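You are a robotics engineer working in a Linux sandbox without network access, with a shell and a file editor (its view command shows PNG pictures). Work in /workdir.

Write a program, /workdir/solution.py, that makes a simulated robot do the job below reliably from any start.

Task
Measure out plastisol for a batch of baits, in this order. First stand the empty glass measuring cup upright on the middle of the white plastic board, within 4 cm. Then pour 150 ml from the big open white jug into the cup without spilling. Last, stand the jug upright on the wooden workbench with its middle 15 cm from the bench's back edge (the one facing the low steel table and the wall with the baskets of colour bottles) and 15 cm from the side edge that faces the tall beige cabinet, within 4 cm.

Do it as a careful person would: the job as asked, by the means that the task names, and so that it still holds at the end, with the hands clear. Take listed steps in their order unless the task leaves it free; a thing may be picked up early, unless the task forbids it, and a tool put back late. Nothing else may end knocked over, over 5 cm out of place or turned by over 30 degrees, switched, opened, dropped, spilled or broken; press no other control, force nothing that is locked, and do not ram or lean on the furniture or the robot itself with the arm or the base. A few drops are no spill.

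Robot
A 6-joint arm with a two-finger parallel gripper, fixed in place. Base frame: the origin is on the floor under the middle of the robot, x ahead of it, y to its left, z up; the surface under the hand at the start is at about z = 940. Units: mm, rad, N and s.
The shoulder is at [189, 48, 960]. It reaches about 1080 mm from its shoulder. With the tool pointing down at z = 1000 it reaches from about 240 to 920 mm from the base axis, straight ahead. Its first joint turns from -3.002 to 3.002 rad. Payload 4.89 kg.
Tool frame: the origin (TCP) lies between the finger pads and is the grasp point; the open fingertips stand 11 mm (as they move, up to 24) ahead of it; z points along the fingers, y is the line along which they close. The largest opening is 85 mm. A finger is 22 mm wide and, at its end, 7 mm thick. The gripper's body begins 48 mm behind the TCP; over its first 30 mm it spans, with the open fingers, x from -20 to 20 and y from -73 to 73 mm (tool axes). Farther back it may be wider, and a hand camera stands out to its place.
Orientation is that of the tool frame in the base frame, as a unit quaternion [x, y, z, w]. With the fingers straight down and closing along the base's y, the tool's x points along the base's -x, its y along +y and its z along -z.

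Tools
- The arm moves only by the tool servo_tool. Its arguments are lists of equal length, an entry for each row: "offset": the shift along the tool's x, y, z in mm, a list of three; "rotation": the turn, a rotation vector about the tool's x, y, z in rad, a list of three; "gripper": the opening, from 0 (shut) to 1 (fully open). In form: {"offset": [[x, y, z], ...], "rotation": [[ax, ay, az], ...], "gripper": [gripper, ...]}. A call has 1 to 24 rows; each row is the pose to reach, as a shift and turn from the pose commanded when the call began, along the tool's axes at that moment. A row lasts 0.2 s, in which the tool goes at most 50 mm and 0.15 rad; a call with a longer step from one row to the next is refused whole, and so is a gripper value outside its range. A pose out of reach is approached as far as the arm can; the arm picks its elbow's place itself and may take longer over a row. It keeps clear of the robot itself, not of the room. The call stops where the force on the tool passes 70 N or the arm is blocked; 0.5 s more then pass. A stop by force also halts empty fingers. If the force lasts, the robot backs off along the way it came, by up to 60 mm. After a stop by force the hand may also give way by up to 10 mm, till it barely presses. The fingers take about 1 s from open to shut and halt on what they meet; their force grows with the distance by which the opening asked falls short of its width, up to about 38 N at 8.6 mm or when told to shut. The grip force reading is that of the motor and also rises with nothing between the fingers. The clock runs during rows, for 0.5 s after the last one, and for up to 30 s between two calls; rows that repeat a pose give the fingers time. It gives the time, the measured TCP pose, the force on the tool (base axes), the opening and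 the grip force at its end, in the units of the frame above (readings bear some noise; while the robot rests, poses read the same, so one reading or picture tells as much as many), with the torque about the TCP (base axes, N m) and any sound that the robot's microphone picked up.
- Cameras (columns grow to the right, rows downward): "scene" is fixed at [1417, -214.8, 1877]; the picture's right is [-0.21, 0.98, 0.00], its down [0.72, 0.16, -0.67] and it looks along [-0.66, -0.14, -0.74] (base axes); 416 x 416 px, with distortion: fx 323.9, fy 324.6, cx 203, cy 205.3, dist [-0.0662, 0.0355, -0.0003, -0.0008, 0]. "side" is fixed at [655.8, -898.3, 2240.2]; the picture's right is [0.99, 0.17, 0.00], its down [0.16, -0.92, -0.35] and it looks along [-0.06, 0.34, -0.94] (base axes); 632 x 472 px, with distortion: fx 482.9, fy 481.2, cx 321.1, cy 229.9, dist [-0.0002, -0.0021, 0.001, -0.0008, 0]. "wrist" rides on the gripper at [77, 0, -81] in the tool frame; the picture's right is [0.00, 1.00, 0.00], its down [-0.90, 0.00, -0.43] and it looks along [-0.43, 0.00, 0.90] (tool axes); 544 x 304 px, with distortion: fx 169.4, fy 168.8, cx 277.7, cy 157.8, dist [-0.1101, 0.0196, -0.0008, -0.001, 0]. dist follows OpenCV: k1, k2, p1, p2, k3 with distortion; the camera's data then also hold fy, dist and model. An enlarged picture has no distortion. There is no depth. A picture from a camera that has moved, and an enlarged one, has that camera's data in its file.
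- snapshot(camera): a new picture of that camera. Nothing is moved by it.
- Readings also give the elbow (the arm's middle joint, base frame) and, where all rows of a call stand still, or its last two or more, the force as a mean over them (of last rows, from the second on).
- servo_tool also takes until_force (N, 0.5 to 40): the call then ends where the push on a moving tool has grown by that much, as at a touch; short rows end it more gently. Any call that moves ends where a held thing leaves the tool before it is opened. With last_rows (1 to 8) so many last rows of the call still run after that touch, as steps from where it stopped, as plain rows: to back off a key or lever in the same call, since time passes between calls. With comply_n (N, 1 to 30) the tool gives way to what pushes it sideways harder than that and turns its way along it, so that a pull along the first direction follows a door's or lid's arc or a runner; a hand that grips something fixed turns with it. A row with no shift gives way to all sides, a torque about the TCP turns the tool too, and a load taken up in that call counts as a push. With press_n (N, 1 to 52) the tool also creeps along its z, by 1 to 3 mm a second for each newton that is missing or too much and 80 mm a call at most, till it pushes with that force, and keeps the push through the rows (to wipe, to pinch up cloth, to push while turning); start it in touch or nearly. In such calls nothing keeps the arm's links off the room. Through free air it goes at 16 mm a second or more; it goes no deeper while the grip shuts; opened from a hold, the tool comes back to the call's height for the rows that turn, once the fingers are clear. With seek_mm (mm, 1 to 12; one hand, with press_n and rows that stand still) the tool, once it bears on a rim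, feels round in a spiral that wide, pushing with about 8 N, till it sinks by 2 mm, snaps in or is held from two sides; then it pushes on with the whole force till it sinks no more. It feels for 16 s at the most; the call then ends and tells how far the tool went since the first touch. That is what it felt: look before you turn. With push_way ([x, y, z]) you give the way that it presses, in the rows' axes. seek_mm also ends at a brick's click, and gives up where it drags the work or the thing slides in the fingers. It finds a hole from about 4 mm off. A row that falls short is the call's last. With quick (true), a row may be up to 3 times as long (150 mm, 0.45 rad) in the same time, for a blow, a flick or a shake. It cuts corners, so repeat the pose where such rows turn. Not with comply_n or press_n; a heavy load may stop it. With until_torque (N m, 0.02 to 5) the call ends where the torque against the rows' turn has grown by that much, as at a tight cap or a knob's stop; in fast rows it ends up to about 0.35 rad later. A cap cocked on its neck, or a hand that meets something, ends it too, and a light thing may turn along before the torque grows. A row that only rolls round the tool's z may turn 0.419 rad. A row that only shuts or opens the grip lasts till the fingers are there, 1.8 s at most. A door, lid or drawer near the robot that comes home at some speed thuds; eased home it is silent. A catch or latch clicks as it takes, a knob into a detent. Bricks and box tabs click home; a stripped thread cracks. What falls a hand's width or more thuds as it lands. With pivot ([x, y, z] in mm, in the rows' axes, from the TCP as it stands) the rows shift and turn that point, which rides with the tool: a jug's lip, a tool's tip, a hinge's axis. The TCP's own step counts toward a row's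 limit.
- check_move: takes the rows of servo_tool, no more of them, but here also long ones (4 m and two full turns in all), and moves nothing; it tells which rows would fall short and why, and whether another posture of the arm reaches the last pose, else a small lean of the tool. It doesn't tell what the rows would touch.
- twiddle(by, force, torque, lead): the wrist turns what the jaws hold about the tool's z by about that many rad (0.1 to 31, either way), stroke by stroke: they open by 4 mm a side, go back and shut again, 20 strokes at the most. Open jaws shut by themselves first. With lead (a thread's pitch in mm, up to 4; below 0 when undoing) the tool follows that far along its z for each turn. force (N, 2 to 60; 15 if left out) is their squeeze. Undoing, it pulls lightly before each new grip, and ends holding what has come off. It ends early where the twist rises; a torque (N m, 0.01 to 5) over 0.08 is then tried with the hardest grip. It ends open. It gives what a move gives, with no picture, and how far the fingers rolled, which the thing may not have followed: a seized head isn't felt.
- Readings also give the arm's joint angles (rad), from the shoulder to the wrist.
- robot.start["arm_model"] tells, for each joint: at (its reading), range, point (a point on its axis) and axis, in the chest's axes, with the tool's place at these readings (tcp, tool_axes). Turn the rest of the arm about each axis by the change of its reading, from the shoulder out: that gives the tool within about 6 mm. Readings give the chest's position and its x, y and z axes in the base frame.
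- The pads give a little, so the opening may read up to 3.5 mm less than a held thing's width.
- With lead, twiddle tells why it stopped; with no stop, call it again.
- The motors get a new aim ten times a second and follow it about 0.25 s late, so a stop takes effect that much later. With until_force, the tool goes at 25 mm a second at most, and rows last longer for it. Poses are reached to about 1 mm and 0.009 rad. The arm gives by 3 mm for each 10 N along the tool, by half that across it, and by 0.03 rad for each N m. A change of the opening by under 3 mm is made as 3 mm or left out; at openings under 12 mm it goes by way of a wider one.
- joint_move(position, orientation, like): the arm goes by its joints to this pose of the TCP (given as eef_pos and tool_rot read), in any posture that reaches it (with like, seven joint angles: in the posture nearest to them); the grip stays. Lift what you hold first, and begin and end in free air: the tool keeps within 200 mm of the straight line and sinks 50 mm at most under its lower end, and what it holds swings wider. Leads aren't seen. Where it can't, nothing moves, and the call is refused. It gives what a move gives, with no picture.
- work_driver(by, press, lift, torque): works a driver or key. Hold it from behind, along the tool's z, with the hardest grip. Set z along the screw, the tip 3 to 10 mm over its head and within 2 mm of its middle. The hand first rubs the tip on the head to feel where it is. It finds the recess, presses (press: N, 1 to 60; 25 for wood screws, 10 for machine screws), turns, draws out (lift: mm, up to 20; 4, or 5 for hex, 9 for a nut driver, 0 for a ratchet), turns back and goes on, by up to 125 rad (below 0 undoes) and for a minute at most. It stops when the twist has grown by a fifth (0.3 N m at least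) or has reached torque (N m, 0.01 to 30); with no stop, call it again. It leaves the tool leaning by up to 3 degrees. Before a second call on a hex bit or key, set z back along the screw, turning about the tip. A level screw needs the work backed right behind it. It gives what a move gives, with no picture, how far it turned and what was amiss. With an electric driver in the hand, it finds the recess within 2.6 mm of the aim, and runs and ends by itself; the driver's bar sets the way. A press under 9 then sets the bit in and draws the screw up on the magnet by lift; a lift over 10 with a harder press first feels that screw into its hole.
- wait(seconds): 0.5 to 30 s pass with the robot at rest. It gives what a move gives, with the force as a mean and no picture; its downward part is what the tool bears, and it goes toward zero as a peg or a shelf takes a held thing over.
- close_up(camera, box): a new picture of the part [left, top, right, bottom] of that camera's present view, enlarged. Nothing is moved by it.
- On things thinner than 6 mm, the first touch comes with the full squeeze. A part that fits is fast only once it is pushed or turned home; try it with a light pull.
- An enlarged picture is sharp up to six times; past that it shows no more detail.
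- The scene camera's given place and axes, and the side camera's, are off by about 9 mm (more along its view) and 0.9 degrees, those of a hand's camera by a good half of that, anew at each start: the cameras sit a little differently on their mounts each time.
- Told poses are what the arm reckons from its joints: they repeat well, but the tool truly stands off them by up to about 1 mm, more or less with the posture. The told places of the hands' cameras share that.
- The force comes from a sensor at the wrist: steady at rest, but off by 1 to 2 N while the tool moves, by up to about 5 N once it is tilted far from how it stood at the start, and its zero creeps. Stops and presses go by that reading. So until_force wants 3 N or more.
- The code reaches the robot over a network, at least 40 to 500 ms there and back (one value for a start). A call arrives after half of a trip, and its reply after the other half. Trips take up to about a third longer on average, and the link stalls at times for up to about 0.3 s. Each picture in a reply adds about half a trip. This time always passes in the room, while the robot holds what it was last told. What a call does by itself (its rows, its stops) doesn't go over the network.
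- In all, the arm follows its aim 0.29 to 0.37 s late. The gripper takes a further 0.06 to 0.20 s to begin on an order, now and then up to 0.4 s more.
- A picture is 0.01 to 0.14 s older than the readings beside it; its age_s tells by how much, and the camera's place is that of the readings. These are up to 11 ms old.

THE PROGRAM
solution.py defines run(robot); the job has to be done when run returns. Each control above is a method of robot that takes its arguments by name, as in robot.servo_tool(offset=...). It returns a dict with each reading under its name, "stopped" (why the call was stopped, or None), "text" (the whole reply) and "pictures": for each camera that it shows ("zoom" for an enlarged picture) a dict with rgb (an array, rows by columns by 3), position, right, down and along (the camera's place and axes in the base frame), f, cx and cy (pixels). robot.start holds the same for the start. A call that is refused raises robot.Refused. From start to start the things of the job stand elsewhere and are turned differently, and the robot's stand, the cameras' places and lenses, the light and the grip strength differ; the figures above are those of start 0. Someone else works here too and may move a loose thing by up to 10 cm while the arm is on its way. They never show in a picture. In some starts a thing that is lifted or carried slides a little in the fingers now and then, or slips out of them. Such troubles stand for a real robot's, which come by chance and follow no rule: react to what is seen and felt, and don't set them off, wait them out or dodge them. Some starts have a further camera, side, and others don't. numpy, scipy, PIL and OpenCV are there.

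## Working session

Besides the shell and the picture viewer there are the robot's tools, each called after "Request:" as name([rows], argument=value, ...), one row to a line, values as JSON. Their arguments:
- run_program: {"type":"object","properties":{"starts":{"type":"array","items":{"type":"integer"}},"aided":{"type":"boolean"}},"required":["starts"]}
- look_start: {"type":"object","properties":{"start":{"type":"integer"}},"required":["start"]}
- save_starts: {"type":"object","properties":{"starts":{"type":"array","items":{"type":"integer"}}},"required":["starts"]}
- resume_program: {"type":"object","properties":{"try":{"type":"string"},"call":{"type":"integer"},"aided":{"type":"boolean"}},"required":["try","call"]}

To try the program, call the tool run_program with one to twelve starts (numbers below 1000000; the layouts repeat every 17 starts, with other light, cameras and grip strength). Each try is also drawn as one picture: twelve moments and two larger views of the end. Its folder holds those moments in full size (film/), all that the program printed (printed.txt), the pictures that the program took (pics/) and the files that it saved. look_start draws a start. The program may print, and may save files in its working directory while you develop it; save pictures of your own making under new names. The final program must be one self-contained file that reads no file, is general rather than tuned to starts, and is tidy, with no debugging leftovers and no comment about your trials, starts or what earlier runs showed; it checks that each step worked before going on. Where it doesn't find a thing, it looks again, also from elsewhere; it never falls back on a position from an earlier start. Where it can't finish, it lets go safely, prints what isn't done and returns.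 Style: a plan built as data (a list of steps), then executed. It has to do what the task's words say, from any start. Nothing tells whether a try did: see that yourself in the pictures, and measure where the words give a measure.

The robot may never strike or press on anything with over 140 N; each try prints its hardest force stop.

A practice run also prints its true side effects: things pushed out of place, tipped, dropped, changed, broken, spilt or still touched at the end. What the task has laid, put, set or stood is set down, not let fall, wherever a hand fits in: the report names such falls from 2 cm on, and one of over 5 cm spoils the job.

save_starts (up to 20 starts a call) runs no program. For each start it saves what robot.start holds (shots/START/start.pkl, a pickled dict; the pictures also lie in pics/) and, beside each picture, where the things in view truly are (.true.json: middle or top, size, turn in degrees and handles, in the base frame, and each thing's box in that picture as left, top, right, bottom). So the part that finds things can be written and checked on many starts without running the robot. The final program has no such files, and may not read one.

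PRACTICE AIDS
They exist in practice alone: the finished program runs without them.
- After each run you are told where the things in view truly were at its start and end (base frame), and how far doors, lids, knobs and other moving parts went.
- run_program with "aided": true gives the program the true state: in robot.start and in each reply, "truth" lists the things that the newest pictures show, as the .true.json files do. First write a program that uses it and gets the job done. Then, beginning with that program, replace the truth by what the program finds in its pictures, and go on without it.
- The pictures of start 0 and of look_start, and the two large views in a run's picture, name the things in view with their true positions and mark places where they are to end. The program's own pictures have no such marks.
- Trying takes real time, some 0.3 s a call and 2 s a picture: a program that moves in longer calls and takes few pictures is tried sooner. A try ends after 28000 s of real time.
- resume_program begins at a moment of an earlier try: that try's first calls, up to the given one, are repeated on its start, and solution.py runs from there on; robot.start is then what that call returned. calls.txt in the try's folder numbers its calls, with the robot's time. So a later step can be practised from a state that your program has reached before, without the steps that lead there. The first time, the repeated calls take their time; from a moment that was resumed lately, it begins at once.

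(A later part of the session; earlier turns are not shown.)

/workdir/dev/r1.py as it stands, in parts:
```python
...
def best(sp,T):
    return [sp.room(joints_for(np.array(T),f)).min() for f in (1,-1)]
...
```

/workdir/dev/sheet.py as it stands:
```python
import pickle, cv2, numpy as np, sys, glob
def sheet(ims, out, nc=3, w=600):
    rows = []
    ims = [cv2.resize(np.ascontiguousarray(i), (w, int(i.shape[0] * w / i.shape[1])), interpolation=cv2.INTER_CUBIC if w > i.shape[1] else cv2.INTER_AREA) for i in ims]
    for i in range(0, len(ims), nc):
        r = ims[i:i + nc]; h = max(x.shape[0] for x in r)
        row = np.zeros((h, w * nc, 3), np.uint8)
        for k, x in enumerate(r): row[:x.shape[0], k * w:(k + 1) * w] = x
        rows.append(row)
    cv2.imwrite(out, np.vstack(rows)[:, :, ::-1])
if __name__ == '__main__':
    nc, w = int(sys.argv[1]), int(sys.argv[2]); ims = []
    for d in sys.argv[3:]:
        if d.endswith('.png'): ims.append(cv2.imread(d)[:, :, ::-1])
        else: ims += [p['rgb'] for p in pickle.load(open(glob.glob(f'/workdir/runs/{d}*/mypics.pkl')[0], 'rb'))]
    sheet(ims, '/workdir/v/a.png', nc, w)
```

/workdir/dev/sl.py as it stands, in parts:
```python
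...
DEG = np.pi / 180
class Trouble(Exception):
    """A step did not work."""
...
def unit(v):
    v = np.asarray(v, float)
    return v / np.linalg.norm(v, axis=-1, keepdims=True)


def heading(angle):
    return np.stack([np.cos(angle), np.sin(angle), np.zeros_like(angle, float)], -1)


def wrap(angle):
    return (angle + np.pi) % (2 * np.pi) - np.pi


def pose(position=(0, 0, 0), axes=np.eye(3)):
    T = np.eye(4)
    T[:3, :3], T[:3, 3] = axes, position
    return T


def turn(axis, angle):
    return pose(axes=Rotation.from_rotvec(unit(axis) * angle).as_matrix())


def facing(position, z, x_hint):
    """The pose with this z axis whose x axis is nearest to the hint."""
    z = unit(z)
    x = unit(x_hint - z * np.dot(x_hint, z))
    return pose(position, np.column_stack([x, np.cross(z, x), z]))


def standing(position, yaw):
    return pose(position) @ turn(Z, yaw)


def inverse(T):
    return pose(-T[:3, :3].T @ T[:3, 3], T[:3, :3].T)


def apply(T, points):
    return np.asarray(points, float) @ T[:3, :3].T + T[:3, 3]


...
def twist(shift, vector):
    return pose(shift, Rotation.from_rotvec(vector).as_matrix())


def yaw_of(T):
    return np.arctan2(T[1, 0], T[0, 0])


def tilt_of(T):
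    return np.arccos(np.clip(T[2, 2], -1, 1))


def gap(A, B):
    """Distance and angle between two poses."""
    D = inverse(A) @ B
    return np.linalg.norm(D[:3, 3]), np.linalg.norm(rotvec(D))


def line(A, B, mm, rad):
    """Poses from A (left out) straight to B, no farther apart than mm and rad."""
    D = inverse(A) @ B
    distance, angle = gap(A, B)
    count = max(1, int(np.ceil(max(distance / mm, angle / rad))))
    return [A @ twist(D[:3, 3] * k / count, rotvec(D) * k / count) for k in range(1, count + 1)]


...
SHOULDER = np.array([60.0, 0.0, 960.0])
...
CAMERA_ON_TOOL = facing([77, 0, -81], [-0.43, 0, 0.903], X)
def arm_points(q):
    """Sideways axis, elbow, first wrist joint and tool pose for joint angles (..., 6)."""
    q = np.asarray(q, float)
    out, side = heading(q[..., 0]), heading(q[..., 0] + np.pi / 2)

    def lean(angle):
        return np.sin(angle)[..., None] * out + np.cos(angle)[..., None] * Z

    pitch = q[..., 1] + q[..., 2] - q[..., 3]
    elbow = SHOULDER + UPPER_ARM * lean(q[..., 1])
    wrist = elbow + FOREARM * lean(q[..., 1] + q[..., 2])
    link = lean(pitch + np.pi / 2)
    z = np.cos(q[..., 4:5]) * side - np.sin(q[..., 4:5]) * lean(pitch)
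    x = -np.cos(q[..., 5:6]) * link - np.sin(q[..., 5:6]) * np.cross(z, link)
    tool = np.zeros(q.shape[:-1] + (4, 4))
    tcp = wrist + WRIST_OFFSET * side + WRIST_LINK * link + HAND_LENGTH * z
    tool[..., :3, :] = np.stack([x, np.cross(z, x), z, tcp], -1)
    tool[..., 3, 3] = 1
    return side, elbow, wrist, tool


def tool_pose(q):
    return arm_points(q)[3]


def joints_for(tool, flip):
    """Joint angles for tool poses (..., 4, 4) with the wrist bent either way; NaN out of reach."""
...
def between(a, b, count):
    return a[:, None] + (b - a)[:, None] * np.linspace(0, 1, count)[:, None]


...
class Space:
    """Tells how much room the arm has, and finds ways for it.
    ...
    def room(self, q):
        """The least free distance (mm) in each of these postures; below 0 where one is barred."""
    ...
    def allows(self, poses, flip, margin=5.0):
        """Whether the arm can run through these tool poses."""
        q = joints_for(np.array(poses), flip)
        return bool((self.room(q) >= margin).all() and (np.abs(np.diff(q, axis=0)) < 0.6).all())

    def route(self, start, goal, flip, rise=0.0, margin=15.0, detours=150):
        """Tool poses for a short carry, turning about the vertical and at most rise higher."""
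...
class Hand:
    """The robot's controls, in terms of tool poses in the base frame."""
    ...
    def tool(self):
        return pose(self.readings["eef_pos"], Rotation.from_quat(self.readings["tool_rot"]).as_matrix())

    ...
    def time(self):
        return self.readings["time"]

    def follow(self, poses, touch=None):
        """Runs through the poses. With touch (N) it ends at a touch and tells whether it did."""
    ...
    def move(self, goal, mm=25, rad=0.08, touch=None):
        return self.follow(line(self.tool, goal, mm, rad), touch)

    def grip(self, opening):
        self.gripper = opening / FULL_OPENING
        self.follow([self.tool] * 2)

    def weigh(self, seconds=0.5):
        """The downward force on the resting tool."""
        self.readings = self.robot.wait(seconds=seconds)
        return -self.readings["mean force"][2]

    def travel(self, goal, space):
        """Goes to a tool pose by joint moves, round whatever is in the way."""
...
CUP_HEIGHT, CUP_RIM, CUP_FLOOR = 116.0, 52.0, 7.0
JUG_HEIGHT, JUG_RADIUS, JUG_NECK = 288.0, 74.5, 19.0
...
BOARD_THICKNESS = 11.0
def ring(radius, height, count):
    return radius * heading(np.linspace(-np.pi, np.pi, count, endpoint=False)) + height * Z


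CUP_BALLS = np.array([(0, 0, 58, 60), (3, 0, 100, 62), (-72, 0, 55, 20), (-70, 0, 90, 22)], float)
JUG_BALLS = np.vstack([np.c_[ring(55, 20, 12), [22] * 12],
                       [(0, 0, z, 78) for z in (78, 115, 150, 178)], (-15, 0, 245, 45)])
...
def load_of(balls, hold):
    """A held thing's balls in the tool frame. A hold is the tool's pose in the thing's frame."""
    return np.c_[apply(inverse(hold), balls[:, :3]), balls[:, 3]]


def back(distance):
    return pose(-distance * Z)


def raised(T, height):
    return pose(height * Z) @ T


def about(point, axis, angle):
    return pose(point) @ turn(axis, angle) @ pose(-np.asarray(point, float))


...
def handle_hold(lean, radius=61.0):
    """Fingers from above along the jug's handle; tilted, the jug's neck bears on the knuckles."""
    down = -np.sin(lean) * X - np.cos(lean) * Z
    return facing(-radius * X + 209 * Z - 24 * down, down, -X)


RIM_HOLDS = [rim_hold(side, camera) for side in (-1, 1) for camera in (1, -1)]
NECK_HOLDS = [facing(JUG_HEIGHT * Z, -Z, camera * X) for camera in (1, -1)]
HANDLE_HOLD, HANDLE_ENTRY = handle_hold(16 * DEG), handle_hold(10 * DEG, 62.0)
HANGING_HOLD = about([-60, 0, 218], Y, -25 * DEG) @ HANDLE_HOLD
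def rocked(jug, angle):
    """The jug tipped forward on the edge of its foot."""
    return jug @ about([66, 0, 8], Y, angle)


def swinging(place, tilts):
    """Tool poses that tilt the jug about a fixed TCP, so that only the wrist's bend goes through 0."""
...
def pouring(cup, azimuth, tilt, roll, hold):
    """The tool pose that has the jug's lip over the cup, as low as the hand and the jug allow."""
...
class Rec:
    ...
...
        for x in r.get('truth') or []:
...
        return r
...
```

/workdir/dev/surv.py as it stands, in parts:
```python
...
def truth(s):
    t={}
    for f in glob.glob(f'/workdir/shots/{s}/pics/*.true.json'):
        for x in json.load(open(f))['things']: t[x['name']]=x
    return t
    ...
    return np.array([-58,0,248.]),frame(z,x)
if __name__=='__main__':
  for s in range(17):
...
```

```bash
cd /workdir; cat > src/40_views.py <<'E'
# ---------------------------------------------------------------- pictures

class View:
    """A picture and the place of its camera; mend is a rigid move that corrects that place."""

    def __init__(self, picture, mend=np.eye(4), tool=None):
        self.picture, self.tool = picture, tool
        self.rgb = np.asarray(picture["rgb"], np.float32)
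        self.height, self.width = self.rgb.shape[:2]
        axes = np.column_stack([picture[name] for name in ("right", "down", "along")])
        self.camera = mend @ pose(picture["position"], axes)
        self.eye = self.camera[:3, 3]
        self.focal = np.array([picture["f"], picture.get("fy") or picture["f"]])
        self.centre = np.array([picture["cx"], picture["cy"]])
        self.lens = np.zeros(5) if picture.get("dist") is None else np.asarray(picture["dist"], float)

    def project(self, points):
        x, y, z = np.moveaxis(apply(inverse(self.camera), points), -1, 0)
        x, y = np.clip([x, y] / np.maximum(z, 1), -9, 9)
        k1, k2, p1, p2, k3 = self.lens
        r2 = np.minimum(x * x + y * y, 5)
        scale = 1 + r2 * (k1 + r2 * (k2 + r2 * k3))
        bent = np.stack([x * scale + 2 * p1 * x * y + p2 * (r2 + 2 * x * x),
                         y * scale + 2 * p2 * x * y + p1 * (r2 + 2 * y * y)], -1)
        return self.centre + self.focal * bent

    def rays(self, pixels):
        flat = ((np.asarray(pixels, float) - self.centre) / self.focal)[:, None]
        flat = cv2.undistortPointsIter(flat, np.eye(3), self.lens, None, None, (3, 60, 1e-7))[:, 0]
        return unit(np.c_[flat, np.ones(len(flat))] @ self.camera[:3, :3].T)


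class Eyes:
    """Takes pictures, with the hand camera's place corrected by what the survey found."""

    def __init__(self, robot, hand):
        self.robot, self.hand = robot, hand
        self.mount = np.eye(4)
        self.first_tool = hand.tool

    def view(self, camera, picture):
        if camera != "wrist":
            return View(picture)
        tool = self.hand.tool
        return View(picture, tool @ self.mount @ inverse(tool), tool)

    def snapshot(self):
        return self.view("wrist", self.robot.snapshot(camera="wrist")["pictures"]["wrist"])

    def close_up(self, camera, point, radius):
        """An enlarged picture of all that is within radius of the point."""
        moved = self.hand.tool @ inverse(self.first_tool) if camera == "wrist" else np.eye(4)
        whole = View(self.robot.start["pictures"][camera], moved)
        across = facing(point, point - whole.eye, whole.camera[:3, 0])
        pixels = whole.project(apply(across, ring(radius, 0, 12)))
        low, high = np.clip([pixels.min(0), pixels.max(0)], 0, [whole.width, whole.height]).astype(int)
        if (high - low).min() < 10:
            raise Trouble(f"the {camera} camera does not see that place")
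        reply = self.robot.close_up(camera=camera, box=[*low.tolist(), *high.tolist()])
        return self.view(camera, reply["pictures"]["zoom"])


E
cat > src/70_job.py <<'E'
# ---------------------------------------------------------------- what is known, and looking

TARGET_ML = 150.0
JUG_PLACE = np.array([150.0, -150.0, 0.0])
SURVEY_POSES = [facing([280, -430, 1370], -Z, -X), facing([400, -380, 1370], -Z, Y),
                facing([540, -330, 1370], [0.45, 0, -1], X)]


class Job:
    """The robot and what it has found. The bench's frame lies at its back corner by the cabinet."""

    def __init__(self, robot):
        self.hand = Hand(robot)
        self.eyes = Eyes(robot, self.hand)
        self.watcher = View(robot.start["pictures"]["scene"]).eye
        self.bench = self.board = self.cup = self.jug = None
        self.held = self.hold = self.jug_weight = None
        self.poured = 0.0

    def space(self, low=False, without=None, load=(), opening=None):
        """The room to move in. Unless low, it leaves out a hand's width over the whole bench."""
        opening = self.hand.opening if opening is None else opening
        if self.bench is None:
            return Space([([150, -1500, 0], [2000, -150, 1240])], [], opening)
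        x, y, top = self.bench[:3, 3]
        boxes = [([x, y - 1200, 0], [x + 1800, y, top + (BOARD_THICKNESS if low else 85)]),
                 ([x - 2000, y - 800, 0], [x - 470, y, 2500])]
        shapes = {"cup": [(0, 62, CUP_HEIGHT), (-70, 20, CUP_HEIGHT - 8)],
                  "jug": [(0, 76, 200), (0, 58, 232), (-40, 25, 268), (0, 22, JUG_HEIGHT)]}
        posts = []
        for name, parts in shapes.items():
            thing = getattr(self, name)
            for along, radius, height in parts if thing is not None and name != without else []:
                x, y, z = apply(thing, [along, 0, height])
                posts.append((x, y, radius, z))
        return Space(boxes, posts, opening, load)

    def carrying(self, name, hold):
        balls = CUP_BALLS if name == "cup" else JUG_BALLS
        return self.space(True, name, load_of(balls, hold), 20)

    def bearing_of_watcher(self):
        away = self.watcher - self.board[:3, 3]
        return np.arctan2(away[1], away[0])


def look_down(job, point, height, aside=0.0):
    """Brings the hand camera over the point, with the point clear of the fingers in its picture."""
    inward = unit((SHOULDER - point) * [1, 1, 0])
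    poses, costs = [], []
    for nearer in (0, 60, 120, 200):
        eye = point + height * Z + nearer * inward + aside * np.cross(Z, inward)
        for yaw in np.arange(0, 360, 20) * DEG:
            for dip in (24 * DEG, 14 * DEG, 4 * DEG):
                camera = facing(eye, point - eye, heading(yaw)) @ turn(Y, -dip)
                poses.append(camera @ inverse(CAMERA_ON_TOOL))
                costs.append(nearer / 25 + 3 * abs(dip - 18 * DEG))
    space = job.space()
    q = joints_for(np.array(poses), 1)
    costs = np.where(space.room(q) > 20, costs + np.abs(q - job.hand.joints).max(1), np.inf)
    job.hand.travel(poses[np.argmin(costs)], space)


# ---------------------------------------------------------------- moving the cup and the jug

def plan_move(job, name, holds, places, lift, approach, opening):
    """The first hold and place that the arm can serve, and the way between."""
    thing = getattr(job, name)
    bare = job.space(True, name, opening=opening)
    for place in places:
        for hold in holds:
            if not all(bare.allows([end @ hold, end @ hold @ back(approach)], 1) for end in (thing, place)):
                continue
            height = max(thing[2, 3] + lift, place[2, 3] + lift - BOARD_THICKNESS)
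            start, goal = (raised(end @ hold, height - end[2, 3]) for end in (thing, place))
            way = job.carrying(name, hold).route(start, goal, 1)
            if way:
                return hold, place, [start] + way
    raise Trouble(f"the arm finds no way to carry the {name}")


def take(job, name, hold, widths):
    """Shuts the fingers on the thing and checks that they hold the part that was meant."""
    job.hand.grip(0)
    if not widths[0] < job.hand.opening < widths[1]:
        raise Trouble(f"the fingers missed the {name}")
    job.held, job.hold = name, hold


def lift(job, goal, unloaded):
    """Lifts the held thing and returns its weight."""
    job.hand.move(goal, mm=8)
    weight = job.hand.weigh() - unloaded
    if weight < 1.5 or job.hand.opening < 2:
        raise Trouble(f"the {job.held} did not come up with the hand")
    return weight


def release(job, opening):
    job.hand.grip(opening)
    job.held = job.hold = None


def shift(job, name, holds, places, rise, approach, opening, widths):
    """Picks a standing thing up from above and stands it at one of the places."""
    hand = job.hand
    hold, place, way = plan_move(job, name, holds, places, rise, approach, opening)
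    hand.grip(opening)
    hand.travel(getattr(job, name) @ hold @ back(approach), job.space())
    confirm(job, name)
    unloaded = hand.weigh()
    if hand.move(getattr(job, name) @ hold, mm=5, touch=12):
        raise Trouble(f"the fingers met the {name} on their way in")
    take(job, name, hold, widths)
    lift(job, way[0], unloaded)
    hand.follow(way[1:])
    hand.move(raised(place @ hold, -8), mm=4, touch=7)
    release(job, opening)
    setattr(job, name, place)
    hand.move(hand.tool @ back(approach - max(0, hand.tool[2, 3] - (place @ hold)[2, 3])), mm=12)


def place_cup(job):
    """Stands the cup on the board, turned so that its scales don't hide the level from the camera."""
    find_board(job)
    find_cup(job)
    turns = np.array([0, 180, 20, -20, 160, 200, 45, -45, 135, 225, 90, -90]) * DEG
    places = [standing(job.board[:3, 3], job.bearing_of_watcher() + angle) for angle in turns]
    shift(job, "cup", RIM_HOLDS, places, rise=45, approach=85, opening=38, widths=(2.5, 11))


def shift_jug(job, yaws):
    """Moves the standing jug by its neck to its place on the bench."""
    places = [standing(apply(job.bench, JUG_PLACE), yaw) for yaw in yaws]
    shift(job, "jug", NECK_HOLDS, places, rise=22, approach=60, opening=62, widths=(28, 46))


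SWING_TILTS = np.arange(0, 91, 3) * DEG
SWING_FLIPS = np.where(SWING_TILTS < 74 * DEG, 1, -1)
ROCK = 40 * DEG


def pouring_line(job):
    """The direction and roll to pour with that leave the fixed camera the freest view of the cup."""
    space = job.space(True, "cup")
    options = [(azimuth * DEG, (18 if azimuth < 165 else -18) * DEG) for azimuth in range(105, 230, 5)]
    options.sort(key=lambda option: abs(np.cos(option[0] - job.bearing_of_watcher())))
    for azimuth, roll in options:
        poses = [pouring(job.cup, azimuth, tilt * DEG, roll, HANDLE_HOLD) for tilt in range(92, 126, 3)]
        if Space(space.boxes, [], 20).allows(poses, -1, 12):
            return azimuth, roll
    raise Trouble("the cup is out of reach for pouring")


def ways_to_cup(job, hold, origin):
    """Yields the swing that tilts the jug level and the way from there to over the cup, short first."""
    space = job.carrying("jug", hold)
    over = pouring(job.cup, pouring_line(job)[0], SWING_TILTS[-1], 0, HANDLE_HOLD)
    lowest = np.min(apply(over @ inverse(hold), JUG_BALLS[:, :3])[:, 2] - JUG_BALLS[:, 3])
    over = raised(over, job.cup[2, 3] + CUP_HEIGHT + 42 - lowest)
    places = [apply(job.bench, [x, y, z]) for x in range(100, 400, 20) for y in range(-240, -90, 20)
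              for z in (298, 315, 335, 360, 400)]
    places.sort(key=lambda place: 0.6 * np.linalg.norm(place - origin) + place[2]
                + np.linalg.norm(place - over[:3, 3]))
    tried = 0
    for place in places:
        swing = swinging(place, SWING_TILTS)
        if tried < 12 and space.allows(swing, SWING_FLIPS, 18):
            tried += 1
            way = space.route(swing[-1], over, -1, rise=40, margin=25, detours=30)
            if way:
                yield swing, way


def lifted(jug):
    return jug @ pose([50, 0, 66]) @ HANDLE_HOLD


def plan_fetch(job, jug):
    """The ways for the jug, hanging, swinging and level, from where it stands to over the cup."""
    entry = [jug @ HANDLE_ENTRY @ back(110), jug @ HANDLE_ENTRY, jug @ HANDLE_HOLD, lifted(jug)]
    if job.space(True, "jug", opening=32).allows(entry, 1):
        for swing, way in ways_to_cup(job, HANDLE_HOLD, lifted(jug)[:3, 3]):
            hanging = job.carrying("jug", HANGING_HOLD).route(lifted(jug), swing[0], 1, detours=30)
            if hanging:
                return hanging + swing[1:11], swing[11:], way
    return None


def fetch_jug(job):
    """Takes the jug by its handle and brings it, lying level, over the cup."""
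    hand = job.hand
    find_jug(job)
    if not plan_fetch(job, job.jug):
        shift_jug(job, np.array([200, 230, 170, 260, 140]) * DEG)
        find_jug(job)
    ways = plan_fetch(job, job.jug)
    if not ways:
        raise Trouble("the arm finds no way to take the jug to the cup")
    hand.grip(32)
    hand.travel(job.jug @ HANDLE_ENTRY @ back(110), job.space())
    confirm(job, "jug")
    unloaded = hand.weigh()
    if hand.move(job.jug @ HANDLE_ENTRY, mm=5, touch=12):
        raise Trouble("the fingers met the jug on their way in")
    hand.move(job.jug @ HANDLE_HOLD, mm=2, rad=0.03)
    take(job, "jug", HANDLE_HOLD, (13, 21))
    job.jug_weight = lift(job, lifted(job.jug), unloaded)
    for way in ways:
        hand.follow(way)
        check_hold(job)


def plan_return(job):
    """The ways from over the cup to the jug's place, and the jug's pose there."""
    spot = apply(job.bench, JUG_PLACE)
    space, bare = job.carrying("jug", job.hold), job.space(True, "jug", opening=32)
    last = min(np.searchsorted(SWING_TILTS, ROCK + gap(job.hold, HANDLE_HOLD)[1]), 21)
    for swing, way in ways_to_cup(job, job.hold, spot + JUG_HEIGHT * Z):
        places = [standing(spot, yaw * DEG) for yaw in range(0, 360, 15)]
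        places.sort(key=lambda place: np.dot(gap(swing[last], rocked(place, ROCK) @ job.hold), [1, 50]))
        for place in places:
            rocking = [rocked(place, angle) @ job.hold for angle in np.linspace(ROCK, 0, 9)]
            if bare.allows(rocking + [rocking[-1] @ back(110)], 1, 15):
                landing = space.route(swing[last], raised(rocking[0], 28), 1, detours=0)
                if landing:
                    return [way[::-1] + swing[-1:], swing[last:-1][::-1], landing], place
    raise Trouble("the arm finds no way to take the jug back")


def return_jug(job):
    """Sets the jug down on the edge of its foot and rocks it upright."""
    hand = job.hand
    check_hold(job)
    ways, place = plan_return(job)
    hand.move(ways[0][0], mm=15, rad=0.06)
    for way in ways:
        hand.follow(way)
    check_hold(job)
    hold = job.hold
    hand.move(raised(rocked(place, ROCK) @ hold, -10), mm=4, touch=4)
    early = hand.tool[2, 3] - (rocked(place, ROCK) @ hold)[2, 3]
    hand.follow([raised(rocked(place, share * ROCK) @ hold, share * early)
                 for share in np.linspace(1, 0, 19)[1:]])
    release(job, 32)
    job.jug = place
    clear = hand.tool @ inverse(HANDLE_HOLD) @ HANDLE_ENTRY
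    hand.follow(line(hand.tool, clear, 3, 0.04) + line(clear, clear @ back(110), 12, 1))


E
cat > dev/stub.py <<'E'
import pickle
JUG, CUP = 'plastisol jug', 'measuring cup'
def true_jug(t):
    T = t[JUG]; y = T['yaw'] * DEG; return standing(np.r_[T['centre'][:2], T['foot_top_z'][0]] + 2 * heading(y), y)
def true_cup(t):
    T = t[CUP]; y = T['yaw'] * DEG; return standing(np.r_[T['centre'][:2], T['foot_top_z'][0]] + 12 * heading(y), y)
class Rec:
    """Records everything that passes."""
    def __init__(s, robot):
        s.robot = robot; s.start = robot.start; s.Refused = robot.Refused; s.truth = {}; s.pics = []; s.log = []; s.tag = ''; s.note(robot.start, 'start', {})
    def note(s, r, name, kw):
        for x in r.get('truth') or []:
            if x['name'] in (JUG, CUP, 'white board', 'workbench top', 'plastic board'): s.truth[x['name']] = x
        if 'eef_pos' in r: s.T = pose(r['eef_pos'], Rotation.from_quat(r['tool_rot']).as_matrix()); s.r = r
        s.log.append(dict(name=name, tag=s.tag, T=s.T, truth=dict(s.truth), **{k: r.get(k) for k in ('time', 'mean force', 'contact_force', 'wrist_torque', 'opening', 'gripper_force', 'stopped', 'joint angles')}))
        if name in ('snapshot', 'close_up'):
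            s.pics.append(dict(list(r['pictures'].values())[0], tag=s.tag, cam=kw['camera'], kind=name, T=s.T, truth=dict(s.truth), time=s.r['time'], opening=s.r['opening']))
        return r
    def __getattr__(s, name): return lambda **kw: s.note(getattr(s.robot, name)(**kw), name, kw)
    def save(s): pickle.dump(s.pics, open('mypics.pkl', 'wb')); pickle.dump(s.log, open('log.pkl', 'wb'))
def read_marks(job):
    R = job.hand.robot; R.tag = 'end'; job.eyes.close_up('scene', apply(job.cup, 55 * Z), 100)
    R.tag = 'marks'; job.hand.grip(85); sp = job.space(True); c = apply(job.cup, 36 * Z); best = []
    for az in range(0, 360, 10):
        eye = c + 175 * heading(az * DEG) + 32 * Z
        T = facing(eye, c - eye, -Z) @ inverse(CAMERA_ON_TOOL); q = joints_for(T, 1)
        if sp.room(q)[0] > 12 and q[4] > 0.35: best.append((abs(wrap(az * DEG - yaw_of(job.cup) + np.pi / 2)), az, T))
    if best: job.hand.travel(min(best)[2], sp); job.eyes.close_up('wrist', c + 15 * Z, 75)
E
cat > dev/d1.py <<'E'
def survey(job):
    hand = job.hand; R = hand.robot; R.tag = 'survey'
    if hand.tool[2, 3] < 1320: hand.move(raised(hand.tool, 1330 - hand.tool[2, 3]))
    for T in SURVEY_POSES: hand.travel(T, job.space()); job.eyes.snapshot()
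    b = R.truth['workbench top']['top']; job.bench = pose([b[0] - 490, b[1] + 380, 940])
    job.board = pose(R.truth['white board']['top']); job.cup = true_cup(R.truth); job.jug = true_jug(R.truth)
def find_board(job):
    R = job.hand.robot; job.board = pose(R.truth['white board']['top'])
def find_cup(job):
    R = job.hand.robot; R.tag = 'cup'; p = apply(job.cup, CUP_HEIGHT * Z)
    look_down(job, p, 260); job.eyes.snapshot(); job.eyes.close_up('wrist', p, 110); job.cup = true_cup(R.truth)
def find_jug(job):
    R = job.hand.robot; R.tag = 'jug'; p = apply(job.jug, 220 * Z)
    look_down(job, p, 250); job.eyes.snapshot(); job.eyes.close_up('wrist', p, 95); job.jug = true_jug(R.truth)
def confirm(job, name):
    R = job.hand.robot; R.tag = 'near ' + name; job.eyes.snapshot()
    new = true_cup(R.truth) if name == 'cup' else true_jug(R.truth); d = gap(new, getattr(job, name))[0]; setattr(job, name, new)
    if d > 5: raise Trouble(f'{name} moved {d:.0f}')
def check_hold(job):
    R = job.hand.robot; R.tag = 'hold'; job.eyes.snapshot(); t = R.truth[JUG]
    c, h = apply(inverse(job.hand.tool), [t['centre'], t['handles'][0]])
    lam = np.arctan2(h[0] - c[0], c[2] - h[2]) - np.arctan2(56, 82)
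    A = handle_hold(lam)[:3, :3]; hold = pose([-2, 0, 144] - A @ (c * [1, 0, 1]), A)
    print('hold', round(job.hand.time), round(lam / DEG), h.round(), end='; ')
    if job.hand.opening < 8: raise Trouble('lost')
    if lam > 17.5 * DEG: job.hold = hold
def pour(job):
    hand = job.hand; R = hand.robot; az, roll = pouring_line(job); th = 99.5 + (6.3 - job.jug_weight) * 3.0
    print('\nW %.1f az %.0f cam %.0f cupyaw %.0f grip %.0f' % (job.jug_weight, az / DEG, job.bearing_of_watcher() / DEG, yaw_of(job.cup) / DEG, hand.readings['gripper_force']))
    hand.move(pouring(job.cup, az, (th - 2) * DEG, roll, job.hold), mm=12, rad=0.05); check_hold(job)
    R.tag = 'empty'; job.eyes.close_up('scene', apply(job.cup, 55 * Z), 100)
    for k in range(12):
        hand.move(pouring(job.cup, az, (th + 0.7 * k) * DEG, roll, job.hold)); R.tag = 'pour'
        w = [hand.weigh() for _ in range(2)]; job.eyes.close_up('scene', apply(job.cup, 55 * Z), 100)
        print('%.1f:%.2f' % (tilt_of(hand.tool @ inverse(job.hold)) / DEG, w[0] - w[1]), end=' ')
    hand.move(pouring(job.cup, az, (th - 1) * DEG, roll, job.hold)); R.tag = 'back'; job.eyes.close_up('scene', apply(job.cup, 55 * Z), 100); print()
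def run(robot):
    R = Rec(robot); job = Job(R)
    def retry(f):
        for k in range(3):
            try: return f(job)
            except Trouble as e:
                print('RETRY', round(job.hand.time), e)
                if job.held: raise
                job.hand.grip(38); job.hand.move(job.hand.tool @ back(80), mm=12); job.cup = true_cup(R.truth); job.jug = true_jug(R.truth)
    try:
        survey(job); retry(place_cup); find_cup(job); print('cup', round(job.hand.time), (job.cup - job.board)[:3, 3].round())
        retry(fetch_jug); pour(job); return_jug(job); find_jug(job); print('jug', round(job.hand.time), (job.jug[:3, 3] - apply(job.bench, JUG_PLACE)).round())
        read_marks(job)
    except Exception as e:
        import traceback; print(traceback.format_exc()[-600:])
    finally: R.save()
E
cat > mk.sh <<'E'
#!/bin/bash
cd /workdir; cat src/*.py dev/stub.py > dev/sl.py
if [ -z "$1" ]; then cat src/*.py > solution.py; else cat dev/sl.py dev/$1.py > solution.py; fi
E
./mk.sh d1
cat > dev/fake.py <<'E'
"""Kinematic stand-in for the robot, to check the planning offline."""
import sys, pickle, time, importlib; sys.path.insert(0,'/workdir')
import solution as S
from solution import *
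from surv import truth
class Fake:
    class Refused(Exception): pass
    def __init__(s, n):
        s.start = pickle.load(open(f'/workdir/shots/{n}/start.pkl','rb')); s.q = np.delete(s.start['joint angles'],2); s.T = tool_pose(s.q); s.t = 0; s.op = 85; s.width=6; s.trav=0; s.w=0
    def reply(s): return {'eef_pos': s.T[:3,3], 'tool_rot': Rotation.from_matrix(s.T[:3,:3]).as_quat(), 'joint angles': np.insert(s.q,2,0), 'opening': s.op, 'time': s.t, 'stopped': None, 'text': '', 'mean force':[0,0,-5.5*(s.op==s.width)], 'gripper_force':0}
    def servo_tool(s, offset, rotation, gripper, **k):
        T0 = s.T
        for o, r in zip(offset, rotation):
            T = T0 @ twist(o, r); d, a = gap(s.T, T); assert d <= 50 and a <= .15, (d, a); s.T = T; s.t += .2; s.trav += d*(s.op==17)
        s.q = min([joints_for(s.T, f) for f in (1,-1)], key=lambda q: np.nan_to_num(abs(q[3]-1.5), nan=9)); s.op = gripper[-1]*85 or s.width; s.t += .8
        return s.reply()
    def joint_move(s, like, **k): s.q = np.delete(like,2); s.T = tool_pose(s.q); s.t += 2; return s.reply()
    def wait(s, seconds): s.t += 1.2; return s.reply()
S.confirm = lambda *a: None; S.check_hold = lambda *a: None; S.find_board = lambda j: None
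S.find_cup = lambda job: look_down(job, apply(job.cup, CUP_HEIGHT*Z), 260)
S.find_jug = lambda job: look_down(job, apply(job.jug, 220*Z), 250)
_t = S.take
def take(job, name, hold, widths): job.hand.robot.width = int(np.mean(widths)); _t(job, name, hold, widths); print('(neck)' if widths[0]>25 else '', end='')
S.take = take
def one(n, rng=None):
    R = Fake(n); job = Job(R); t = truth(n); hand = job.hand; t0=time.time()
    if hand.tool[2, 3] < 1320: hand.move(raised(hand.tool, 1330 - hand.tool[2, 3]))
    for T in SURVEY_POSES[:3]: hand.travel(T, job.space())
    b = t['workbench top']['top']; job.bench = pose([b[0]-490, b[1]+380, 940]); job.board = pose(t['white board']['top']); job.cup = true_cup(t); job.jug = true_jug(t)
    if rng:
        while True:
            job.jug = standing(apply(job.bench,[rng.uniform(75,215),rng.uniform(-170,-64),0]), rng.uniform(-3.14,3.14))
            job.cup = standing(apply(job.bench,[rng.uniform(50,190),rng.uniform(-280,-160),0]), rng.normal(0,.4))
            if gap(job.jug,job.cup)[0]>165: break
        job.watcher = job.board[:3,3]+1000*heading(rng.uniform(0,6.28))+1000*Z
    print(n, 'cam', round(job.bearing_of_watcher()/DEG), 'jug',(job.jug-job.bench)[:2,3].round(), round(yaw_of(job.jug)/DEG), 'cup',(job.cup-job.bench)[:2,3].round(), end=' ')
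    try:
        place_cup(job); print('yaw', round(wrap(yaw_of(job.cup)-job.bearing_of_watcher())/DEG), 't', round(R.t), end=' '); S.find_cup(job)
        fetch_jug(job); print('az', round(pouring_line(job)[0]/DEG), 'trav', round(R.trav), 't', round(R.t), end=' ')
        if rng and rng.random()<.5: job.hold = about([-19,0,280],Y,12*DEG) @ HANDLE_HOLD; print('lag',end=' ')
        return_jug(job); S.find_jug(job); print('yaw', round(yaw_of(job.jug)/DEG), 'trav', round(R.trav), 't', round(R.t), 'cpu %.1f'%(time.time()-t0))
    except Trouble as e: print('TROUBLE', e)
if __name__=='__main__':
    for n in range(20): one(n, np.random.default_rng(n+int(sys.argv[1])) if len(sys.argv)>1 else None)
E
cd dev; python fake.py
```

```text
0 cam 12 jug [ 83. -64.] 4 cup [ 102. -250.] yaw 0 t 45 az 105 trav 541 t 86 yaw -120 trav 1192 t 112 cpu 1.0
1 cam -141 jug [172. -77.] -15 cup [ 102. -250.] yaw 0 t 47 az 130 trav 472 t 91 yaw -165 trav 1195 t 116 cpu 0.9
2 cam -144 jug [109. -74.] 7 cup [ 102. -250.] yaw 0 t 47 az 125 trav 530 t 92 yaw -165 trav 1249 t 117 cpu 1.0
3 cam -172 jug [116. -76.] 7 cup [ 102. -250.] yaw 20 t 52 az 105 trav 504 t 97 yaw -165 trav 1203 t 123 cpu 0.9
4 cam -97 jug [ 84. -77.] -77 cup [ 102. -250.] yaw 0 t 47 az 175 trav 570 t 85 yaw -165 trav 1320 t 110 cpu 0.8
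5 cam -147 jug [119. -76.] -93 cup [ 102. -250.] yaw 0 t 50 az 125 trav 515 t 86 yaw -165 trav 1234 t 111 cpu 0.9
6 cam -117 jug [179. -86.] 3 cup [ 102. -250.] yaw 0 t 44 az 155 trav 475 t 89 yaw -165 trav 1215 t 114 cpu 0.8
7 cam -23 jug [109. -85.] 17 cup [ 102. -250.] yaw 0 t 44 az 225 trav 527 t 89 yaw -90 trav 1209 t 116 cpu 0.7
8 cam -148 jug [196. -86.] 12 cup [ 102. -250.] yaw 0 t 48 az 120 trav 438 t 93 yaw -165 trav 1152 t 118 cpu 0.9
9 cam -46 jug [188. -80.] 165 cup [ 102. -250.] yaw 0 t 44 az 225 trav 444 t 79 yaw -135 trav 1180 t 104 cpu 0.7
10 cam -131 jug [183. -75.] 4 cup [ 102. -250.] yaw -20 t 47 az 140 trav 469 t 91 yaw -165 trav 1200 t 116 cpu 0.8
11 cam -47 jug [151. -91.] -82 cup [ 102. -250.] yaw 0 t 44 az 225 trav 482 t 79 yaw -165 trav 1226 t 105 cpu 0.6
12 cam -84 jug [191. -92.] -2 cup [ 102. -250.] yaw 0 t 45 az 185 trav 464 t 87 yaw -135 trav 1206 t 113 cpu 0.7
13 cam -139 jug [165. -94.] -98 cup [ 102. -250.] yaw 0 t 46 az 130 trav 470 t 82 yaw -165 trav 1193 t 107 cpu 0.9
14 cam -3 jug [ 83. -73.] -10 cup [ 102. -250.] yaw 0 t 45 az 105 trav 536 t 90 yaw -120 trav 1183 t 116 cpu 1.0
15 cam -85 jug [144. -93.] 83 cup [ 102. -250.] yaw 0 t 46 az 185 trav 506 t 96 yaw -165 trav 1257 t 121 cpu 0.8
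16 cam -119 jug [158. -95.] -94 cup [  78. -265.] yaw 0 t 49 az 150 trav 488 t 85 yaw -165 trav 1226 t 110 cpu 0.9
17 cam -83 jug [ 83. -64.] 4 cup [ 102. -250.] yaw 0 t 46 az 185 trav 576 t 89 yaw -150 trav 1323 t 114 cpu 0.7
18 cam -135 jug [172. -77.] -15 cup [ 102. -250.] yaw 0 t 46 az 135 trav 475 t 88 yaw -165 trav 1202 t 113 cpu 0.8
19 cam 41 jug [109. -74.] 7 cup [ 102. -250.] yaw 180 t 47 az 130 trav 534 t 92 yaw -165 trav 1257 t 117 cpu 0.8
```

Request:
run_program(starts=[20,21,22,23,24,25,26,28,30,32], aided=true)

```text
start 20: the program ran to its end; ended at 163 s after 122 calls; force stops 0; side effects: none; picture: runs/038_start20/film.png
truly, at the start (base frame, mm): measuring cup middle [370.0, -550.0, 998.0], turned 0.0 degrees; white board top [780.0, -422.0, 950.0], turned 0.0 degrees; plastisol jug middle [394.0, -376.0, 1084.0], turned 7.0 degrees; workbench top top [770.0, -680.0, 940.0], turned 0.0 degrees
truly, at the end (base frame, mm): measuring cup middle [794.0, -413.0, 1009.0], turned -131.0 degrees; white board top [780.0, -422.0, 950.0], turned 0.0 degrees; plastisol jug middle [435.0, -449.0, 1084.0], turned -165.0 degrees; workbench top top [770.0, -680.0, 940.0], turned 0.0 degrees
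cup 48 [ 6. -0.  1.]
hold 83 15 [ 2. -0.  7.]; hold 88 16 [2. 0. 7.]; hold 92 16 [ 2. -0.  7.]; 
W 5.1 az 130 cam -139 cupyaw -131 grip 44
hold 94 17 [2. 1. 7.]; 103.1:0.00 103.9:0.03 104.7:-0.03 105.3:0.00 105.7:0.03 106.3:-0.01 107.5:-0.03 107.7:0.02 108.8:0.00 109.9:0.31 109.9:0.17 110.7:0.08 
hold 134 17 [1. 0. 7.]; hold 148 20 [-1.  0.  8.]; jug 161 [3. 0. 0.]

start 21: the program ran to its end; ended at 76 s after 44 calls; force stops 0; side effects: jug is still touched; picture: runs/038_start21/film.png
truly, at the start (base frame, mm): measuring cup middle [370.0, -500.0, 998.0], turned 0.0 degrees; white board top [780.0, -372.0, 950.0], turned 0.0 degrees; plastisol jug middle [364.0, -325.0, 1084.0], turned -77.0 degrees; workbench top top [770.0, -630.0, 940.0], turned 0.0 degrees
truly, at the end (base frame, mm): measuring cup middle [794.0, -370.0, 1009.0], turned -161.0 degrees; white board top [780.0, -372.0, 950.0], turned 0.0 degrees; plastisol jug middle [490.0, -339.0, 1096.0], turned -167.0 degrees; workbench top top [770.0, -630.0, 940.0], turned 0.0 degrees; plastic board middle [780.0, -372.0, 945.0], turned 0.0 degrees; lime stonefly middle [610.0, -645.0, 948.0]; lime stonefly middle [607.0, -676.0, 948.0]; brown stonefly middle [484.0, -708.0, 947.0], turned 150.0 degrees
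cup 49 [ 3. -2.  1.]
RETRY 76 stopped in row 24: the held thing left the tool; the commanded pose is now the measured one
):
  File "solution.py", line 827, in run
    retry(fetch_jug); pour(job); return_jug(job); find_jug(job); print('jug', round(job.hand.time), (job.jug[:3, 3] - apply(job.bench, JUG_PLACE)).round())
    ~~~~~^^^^^^^^^^^
  File "solution.py", line 820, in retry
    try: return f(job)
                ~^^^^^
  File "solution.py", line 711, in fetch_jug
    hand.follow(way)
    ~~~~~~~~~~~^^^^^
  File "solution.py", line 323, in follow
    raise Trouble(stop or "a pose was out of reach")
<run_path>.Trouble: stopped in row 24: the held thing left the tool; the commanded pose is now the measured one

start 22: the program ran to its end; ended at 172 s after 119 calls; force stops 0; side effects: none; picture: runs/038_start22/film.png
truly, at the start (base frame, mm): measuring cup middle [320.0, -550.0, 998.0], turned 0.0 degrees; white board top [730.0, -422.0, 950.0], turned 0.0 degrees; plastisol jug middle [349.0, -374.0, 1084.0], turned -93.0 degrees; workbench top top [720.0, -680.0, 940.0], turned 0.0 degrees
truly, at the end (base frame, mm): measuring cup middle [742.0, -414.0, 1009.0], turned -131.0 degrees; white board top [730.0, -422.0, 950.0], turned 0.0 degrees; plastisol jug middle [383.0, -450.0, 1084.0], turned -165.0 degrees; workbench top top [720.0, -680.0, 940.0], turned 0.0 degrees
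cup 52 [ 4. -1.  1.]
hold 81 14 [ 1. -1.  7.]; hold 86 17 [ 2. -1.  7.]; hold 90 20 [-2. -0.  9.]; 
W 5.4 az 130 cam -139 cupyaw -131 grip 39
hold 93 20 [-2. -1.  8.]; 102.3:-0.02 103.5:-0.02 103.4:-0.01 104.7:0.06 104.9:0.00 105.7:0.00 106.7:0.00 107.5:-0.01 107.5:-0.01 108.7:0.18 109.8:0.13 109.8:0.03 
hold 139 20 [-2. -1.  9.]; hold 155 23 [-5. -1. 10.]; jug 169 [ 1. -1.  0.]

start 23: the program ran to its end; ended at 166 s after 115 calls; force stops 0; side effects: jug tipped; picture: runs/038_start23/film.png
truly, at the start (base frame, mm): measuring cup middle [320.0, -500.0, 998.0], turned 0.0 degrees; white board top [730.0, -372.0, 950.0], turned 0.0 degrees; plastisol jug middle [407.0, -336.0, 1084.0], turned 3.0 degrees; workbench top top [720.0, -630.0, 940.0], turned 0.0 degrees
truly, at the end (base frame, mm): measuring cup middle [736.0, -357.0, 1009.0], turned -97.0 degrees; white board top [730.0, -372.0, 950.0], turned 0.0 degrees; plastisol jug middle [727.0, -394.0, 1137.0], turned 82.0 degrees; workbench top top [720.0, -630.0, 940.0], turned 0.0 degrees; plastic board middle [730.0, -372.0, 945.0], turned 0.0 degrees; olive grub middle [658.0, -643.0, 949.0], turned 3.0 degrees; lime stonefly middle [560.0, -645.0, 948.0]
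RETRY 23 cup moved 60
cup 60 [5. 3. 1.]
hold 96 17 [1. 0. 7.]; hold 102 17 [1. 1. 7.]; hold 106 21 [-3.  0.  8.]; 
W 5.3 az 165 cam -105 cupyaw -97 grip 23
hold 109 25 [-8.  1.  8.]; 102.5:-0.01 103.2:-0.02 104.1:0.01 104.7:0.00 105.4:-0.02 105.9:0.00 107.0:0.03 107.0:0.00 108.4:0.26 108.7:0.11 109.7:0.12 110.1:0.10 
hold 159 26 [-12.   0.   8.]; Traceback (most recent call last):
  File "solution.py", line 827, in run
    retry(fetch_jug); pour(job); return_jug(job); find_jug(job); print('jug', round(job.hand.time), (job.jug[:3, 3] - apply(job.bench, JUG_PLACE)).round())
                                 ~~~~~~~~~~^^^^^
  File "solution.py", line 739, in return_jug
    hand.follow(way)
    ~~~~~~~~~~~^^^^^
  File "solution.py", line 323, in follow
    raise Trouble(stop or "a pose was out of reach")
<run_path>.Trouble: stopped in row 10: the held thing left the tool; the commanded pose is now the measured one

start 24: the program ran to its end; ended at 169 s after 120 calls; force stops 0; side effects: none; picture: runs/038_start24/film.png
truly, at the start (base frame, mm): measuring cup middle [270.0, -450.0, 998.0], turned 0.0 degrees; white board top [680.0, -322.0, 950.0], turned 0.0 degrees; plastisol jug middle [287.0, -286.0, 1084.0], turned 17.0 degrees; workbench top top [670.0, -580.0, 940.0], turned 0.0 degrees
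truly, at the end (base frame, mm): measuring cup middle [664.0, -321.0, 1009.0], turned 9.0 degrees; white board top [680.0, -322.0, 950.0], turned 0.0 degrees; plastisol jug middle [332.0, -349.0, 1084.0], turned -134.0 degrees; workbench top top [670.0, -580.0, 940.0], turned 0.0 degrees
cup 46 [-4.  3.  1.]
hold 81 14 [2. 0. 8.]; hold 86 16 [3. 0. 8.]; hold 90 16 [2. 1. 8.]; 
W 5.3 az 105 cam 3 cupyaw 9 grip 40
hold 92 16 [2. 0. 9.]; 102.7:0.02 102.7:-0.05 103.8:0.01 104.4:0.01 105.5:-0.02 106.1:0.00 106.1:0.01 107.5:0.00 108.1:-0.01 108.6:0.34 109.3:0.18 110.1:0.12 
hold 137 16 [ 3. -0.  9.]; hold 152 16 [2. 0. 9.]; jug 166 [ 1. -0.  0.]

start 25: the program ran to its end; ended at 156 s after 109 calls; force stops 0; side effects: jug tipped; spilled 40 ml or g; jug was dropped, not set down; something was spilt; picture: runs/038_start25/film.png
truly, at the start (base frame, mm): measuring cup middle [370.0, -500.0, 998.0], turned 0.0 degrees; white board top [780.0, -372.0, 950.0], turned 0.0 degrees; plastisol jug middle [474.0, -336.0, 1084.0], turned 12.0 degrees; workbench top top [770.0, -630.0, 940.0], turned 0.0 degrees
truly, at the end (base frame, mm): measuring cup middle [796.0, -358.0, 1009.0], turned -129.0 degrees; white board top [780.0, -372.0, 950.0], turned 0.0 degrees; plastisol jug middle [509.0, -511.0, 1016.0], turned 79.0 degrees; workbench top top [770.0, -630.0, 940.0], turned 0.0 degrees; lime stonefly middle [610.0, -645.0, 948.0]; lime stonefly middle [608.0, -676.0, 948.0]; brown stonefly middle [484.0, -708.0, 947.0], turned 150.0 degrees; brown stonefly middle [442.0, -700.0, 947.0], turned 170.0 degrees; plastic board middle [780.0, -372.0, 945.0], turned 0.0 degrees; lime stonefly middle [607.0, -704.0, 948.0]; olive grub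 middle [708.0, -643.0, 949.0], turned 3.0 degrees; olive grub middle [706.0, -662.0, 949.0], turned 2.0 degrees; olive grub middle [707.0, -682.0, 949.0], turned 4.0 degrees; black stonefly middle [401.0, -745.0, 947.0], turned 55.0 degrees; olive grub middle [703.0, -702.0, 949.0], turned 1.0 degrees; olive grub middle [774.0, -638.0, 949.0], turned 3.0 degrees
cup 51 [5. 3. 1.]
hold 88 15 [0. 0. 7.]; hold 94 20 [-3. -0.  9.]; hold 98 20 [-3.  0.  9.]; 
W 6.2 az 135 cam -135 cupyaw -129 grip 44
hold 101 20 [-3.  0.  8.]; 99.9:0.01 100.7:0.00 101.1:0.01 102.4:-0.03 102.3:0.02 103.6:0.04 104.0:-0.01 104.9:0.00 105.4:-0.02 106.2:0.01 106.7:0.02 107.6:0.03 
hold 148 23 [-6.  0.  9.]; Traceback (most recent call last):
  File "solution.py", line 827, in run
    retry(fetch_jug); pour(job); return_jug(job); find_jug(job); print('jug', round(job.hand.time), (job.jug[:3, 3] - apply(job.bench, JUG_PLACE)).round())
                                 ~~~~~~~~~~^^^^^
  File "solution.py", line 739, in return_jug
    hand.follow(way)
    ~~~~~~~~~~~^^^^^
  File "solution.py", line 323, in follow
    raise Trouble(stop or "a pose was out of reach")
<run_path>.Trouble: stopped in row 22: the held thing left the tool; the commanded pose is now the measured one

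start 26: the program ran to its end; ended at 74 s after 46 calls; force stops 0; side effects: jug is still touched; picture: runs/038_start26/film.png
truly, at the start (base frame, mm): measuring cup middle [270.0, -450.0, 998.0], turned 0.0 degrees; white board top [680.0, -322.0, 950.0], turned 0.0 degrees; plastisol jug middle [370.0, -281.0, 1084.0], turned 165.0 degrees; workbench top top [670.0, -580.0, 940.0], turned 0.0 degrees; black stonefly middle [289.0, -656.0, 947.0], turned 50.0 degrees; brown stonefly middle [342.0, -650.0, 947.0], turned 170.0 degrees; brown stonefly middle [384.0, -658.0, 947.0], turned 150.0 degrees
truly, at the end (base frame, mm): measuring cup middle [681.0, -306.0, 1009.0], turned -83.0 degrees; white board top [680.0, -322.0, 950.0], turned 0.0 degrees; plastisol jug middle [399.0, -290.0, 1093.0], turned -171.0 degrees; workbench top top [670.0, -580.0, 940.0], turned 0.0 degrees; plastic board middle [680.0, -322.0, 945.0], turned 0.0 degrees; lime stonefly middle [510.0, -595.0, 948.0]
cup 49 [2. 4. 1.]
hold 74 36 [-18.  -6.  74.]; RETRY 74 lost
Traceback (most recent call last):
  File "solution.py", line 827, in run
    retry(fetch_jug); pour(job); return_jug(job); find_jug(job); print('jug', round(job.hand.time), (job.jug[:3, 3] - apply(job.bench, JUG_PLACE)).round())
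    ~~~~~^^^^^^^^^^^
  File "solution.py", line 820, in retry
    try: return f(job)
                ~^^^^^
  File "solution.py", line 712, in fetch_jug
    check_hold(job)
    ~~~~~~~~~~^^^^^
  File "solution.py", line 804, in check_hold
    if job.hand.opening < 8: raise Trouble('lost')
                             ^^^^^^^^^^^^^^^^^^^^^
<run_path>.Trouble: lost

start 28: the program ran to its end; ended at 203 s after 128 calls; force stops 0; side effects: none; picture: runs/038_start28/film.png
truly, at the start (base frame, mm): measuring cup middle [320.0, -500.0, 998.0], turned 0.0 degrees; white board top [730.0, -372.0, 950.0], turned 0.0 degrees; plastisol jug middle [381.0, -339.0, 1084.0], turned -82.0 degrees; workbench top top [720.0, -630.0, 940.0], turned 0.0 degrees
truly, at the end (base frame, mm): measuring cup middle [738.0, -357.0, 1009.0], turned -111.0 degrees; white board top [730.0, -372.0, 950.0], turned 0.0 degrees; plastisol jug middle [384.0, -399.0, 1084.0], turned -165.0 degrees; workbench top top [720.0, -630.0, 940.0], turned 0.0 degrees
RETRY 29 the fingers met the cup on their way in
cup 68 [4. 4. 1.]
hold 101 15 [2. 0. 7.]; hold 106 16 [ 1. -0.  7.]; hold 111 17 [1. 0. 8.]; 
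W 4.8 az 150 cam -118 cupyaw -111 grip 33
hold 114 17 [1. 0. 7.]; 103.8:-0.01 105.1:-0.01 105.2:-0.07 106.3:0.03 106.8:-0.02 107.6:-0.03 108.5:0.27 108.9:0.11 109.6:0.12 110.4:0.05 111.1:0.02 111.9:-0.01 
hold 169 16 [ 2. -1.  7.]; hold 184 16 [ 1. -0.  7.]; jug 199 [2. 0. 0.]

start 30: the program ran to its end; ended at 155 s after 119 calls; force stops 0; side effects: none; picture: runs/038_start30/film.png
truly, at the start (base frame, mm): measuring cup middle [320.0, -450.0, 998.0], turned 0.0 degrees; white board top [730.0, -322.0, 950.0], turned 0.0 degrees; plastisol jug middle [395.0, -292.0, 1084.0], turned -98.0 degrees; workbench top top [720.0, -580.0, 940.0], turned 0.0 degrees
truly, at the end (base frame, mm): measuring cup middle [745.0, -316.0, 1009.0], turned -150.0 degrees; white board top [730.0, -322.0, 950.0], turned 0.0 degrees; plastisol jug middle [382.0, -349.0, 1084.0], turned -165.0 degrees; workbench top top [720.0, -580.0, 940.0], turned 0.0 degrees
cup 50 [5. 0. 1.]
hold 75 17 [ 2. -0.  7.]; hold 80 17 [1. 0. 8.]; hold 84 18 [-0.  0.  8.]; 
W 6.1 az 115 cam -156 cupyaw -150 grip 22
hold 87 18 [ 1. -0.  9.]; 99.9:0.01 100.9:-0.01 101.4:-0.01 101.9:0.01 102.9:0.00 103.2:-0.01 104.3:0.00 105.1:0.02 105.4:-0.01 106.4:0.03 107.0:0.13 107.6:0.09 
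hold 126 17 [ 1. -0.  7.]; hold 138 18 [-1. -0.  9.]; jug 152 [0. 0. 0.]

start 32: the program ran to its end; ended at 169 s after 122 calls; force stops 0; side effects: none; picture: runs/038_start32/film.png
truly, at the start (base frame, mm): measuring cup middle [370.0, -500.0, 998.0], turned 0.0 degrees; white board top [780.0, -372.0, 950.0], turned 0.0 degrees; plastisol jug middle [424.0, -345.0, 1084.0], turned 83.0 degrees; workbench top top [770.0, -630.0, 940.0], turned 0.0 degrees
truly, at the end (base frame, mm): measuring cup middle [784.0, -357.0, 1009.0], turned -93.0 degrees; white board top [780.0, -372.0, 950.0], turned 0.0 degrees; plastisol jug middle [431.0, -399.0, 1084.0], turned -165.0 degrees; workbench top top [770.0, -630.0, 940.0], turned 0.0 degrees
cup 46 [3. 3. 1.]
hold 88 21 [-3. -0. 14.]; hold 93 21 [-2.  0. 14.]; hold 96 24 [-8.  1. 14.]; 
W 6.2 az 170 cam -102 cupyaw -93 grip 24
hold 99 25 [-7.  0. 15.]; 100.0:-0.01 100.2:0.00 101.0:0.02 101.7:0.01 102.5:0.04 103.4:0.03 103.7:-0.01 104.5:0.01 105.5:0.05 106.3:0.27 106.3:0.14 107.4:0.18 
hold 140 25 [-7.  1. 15.]; hold 154 25 [-8. -0. 15.]; jug 167 [-1.  0.  0.]
```

```bash
cd /workdir/dev; python - <<'E'
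import pickle
from sheet import sheet
ims=[]
for s in (20,22,24,25,28,30,32):
    P=pickle.load(open(f'../runs/038_start{s}/mypics.pkl','rb')); Q=[p for p in P if p['cam']=='scene']
    ims+=[Q[i]['rgb'] for i in (0,5,7,9,10,11,13)]
sheet(ims,'../v/a.png',7,260)
E
```

```text
(no output)
```

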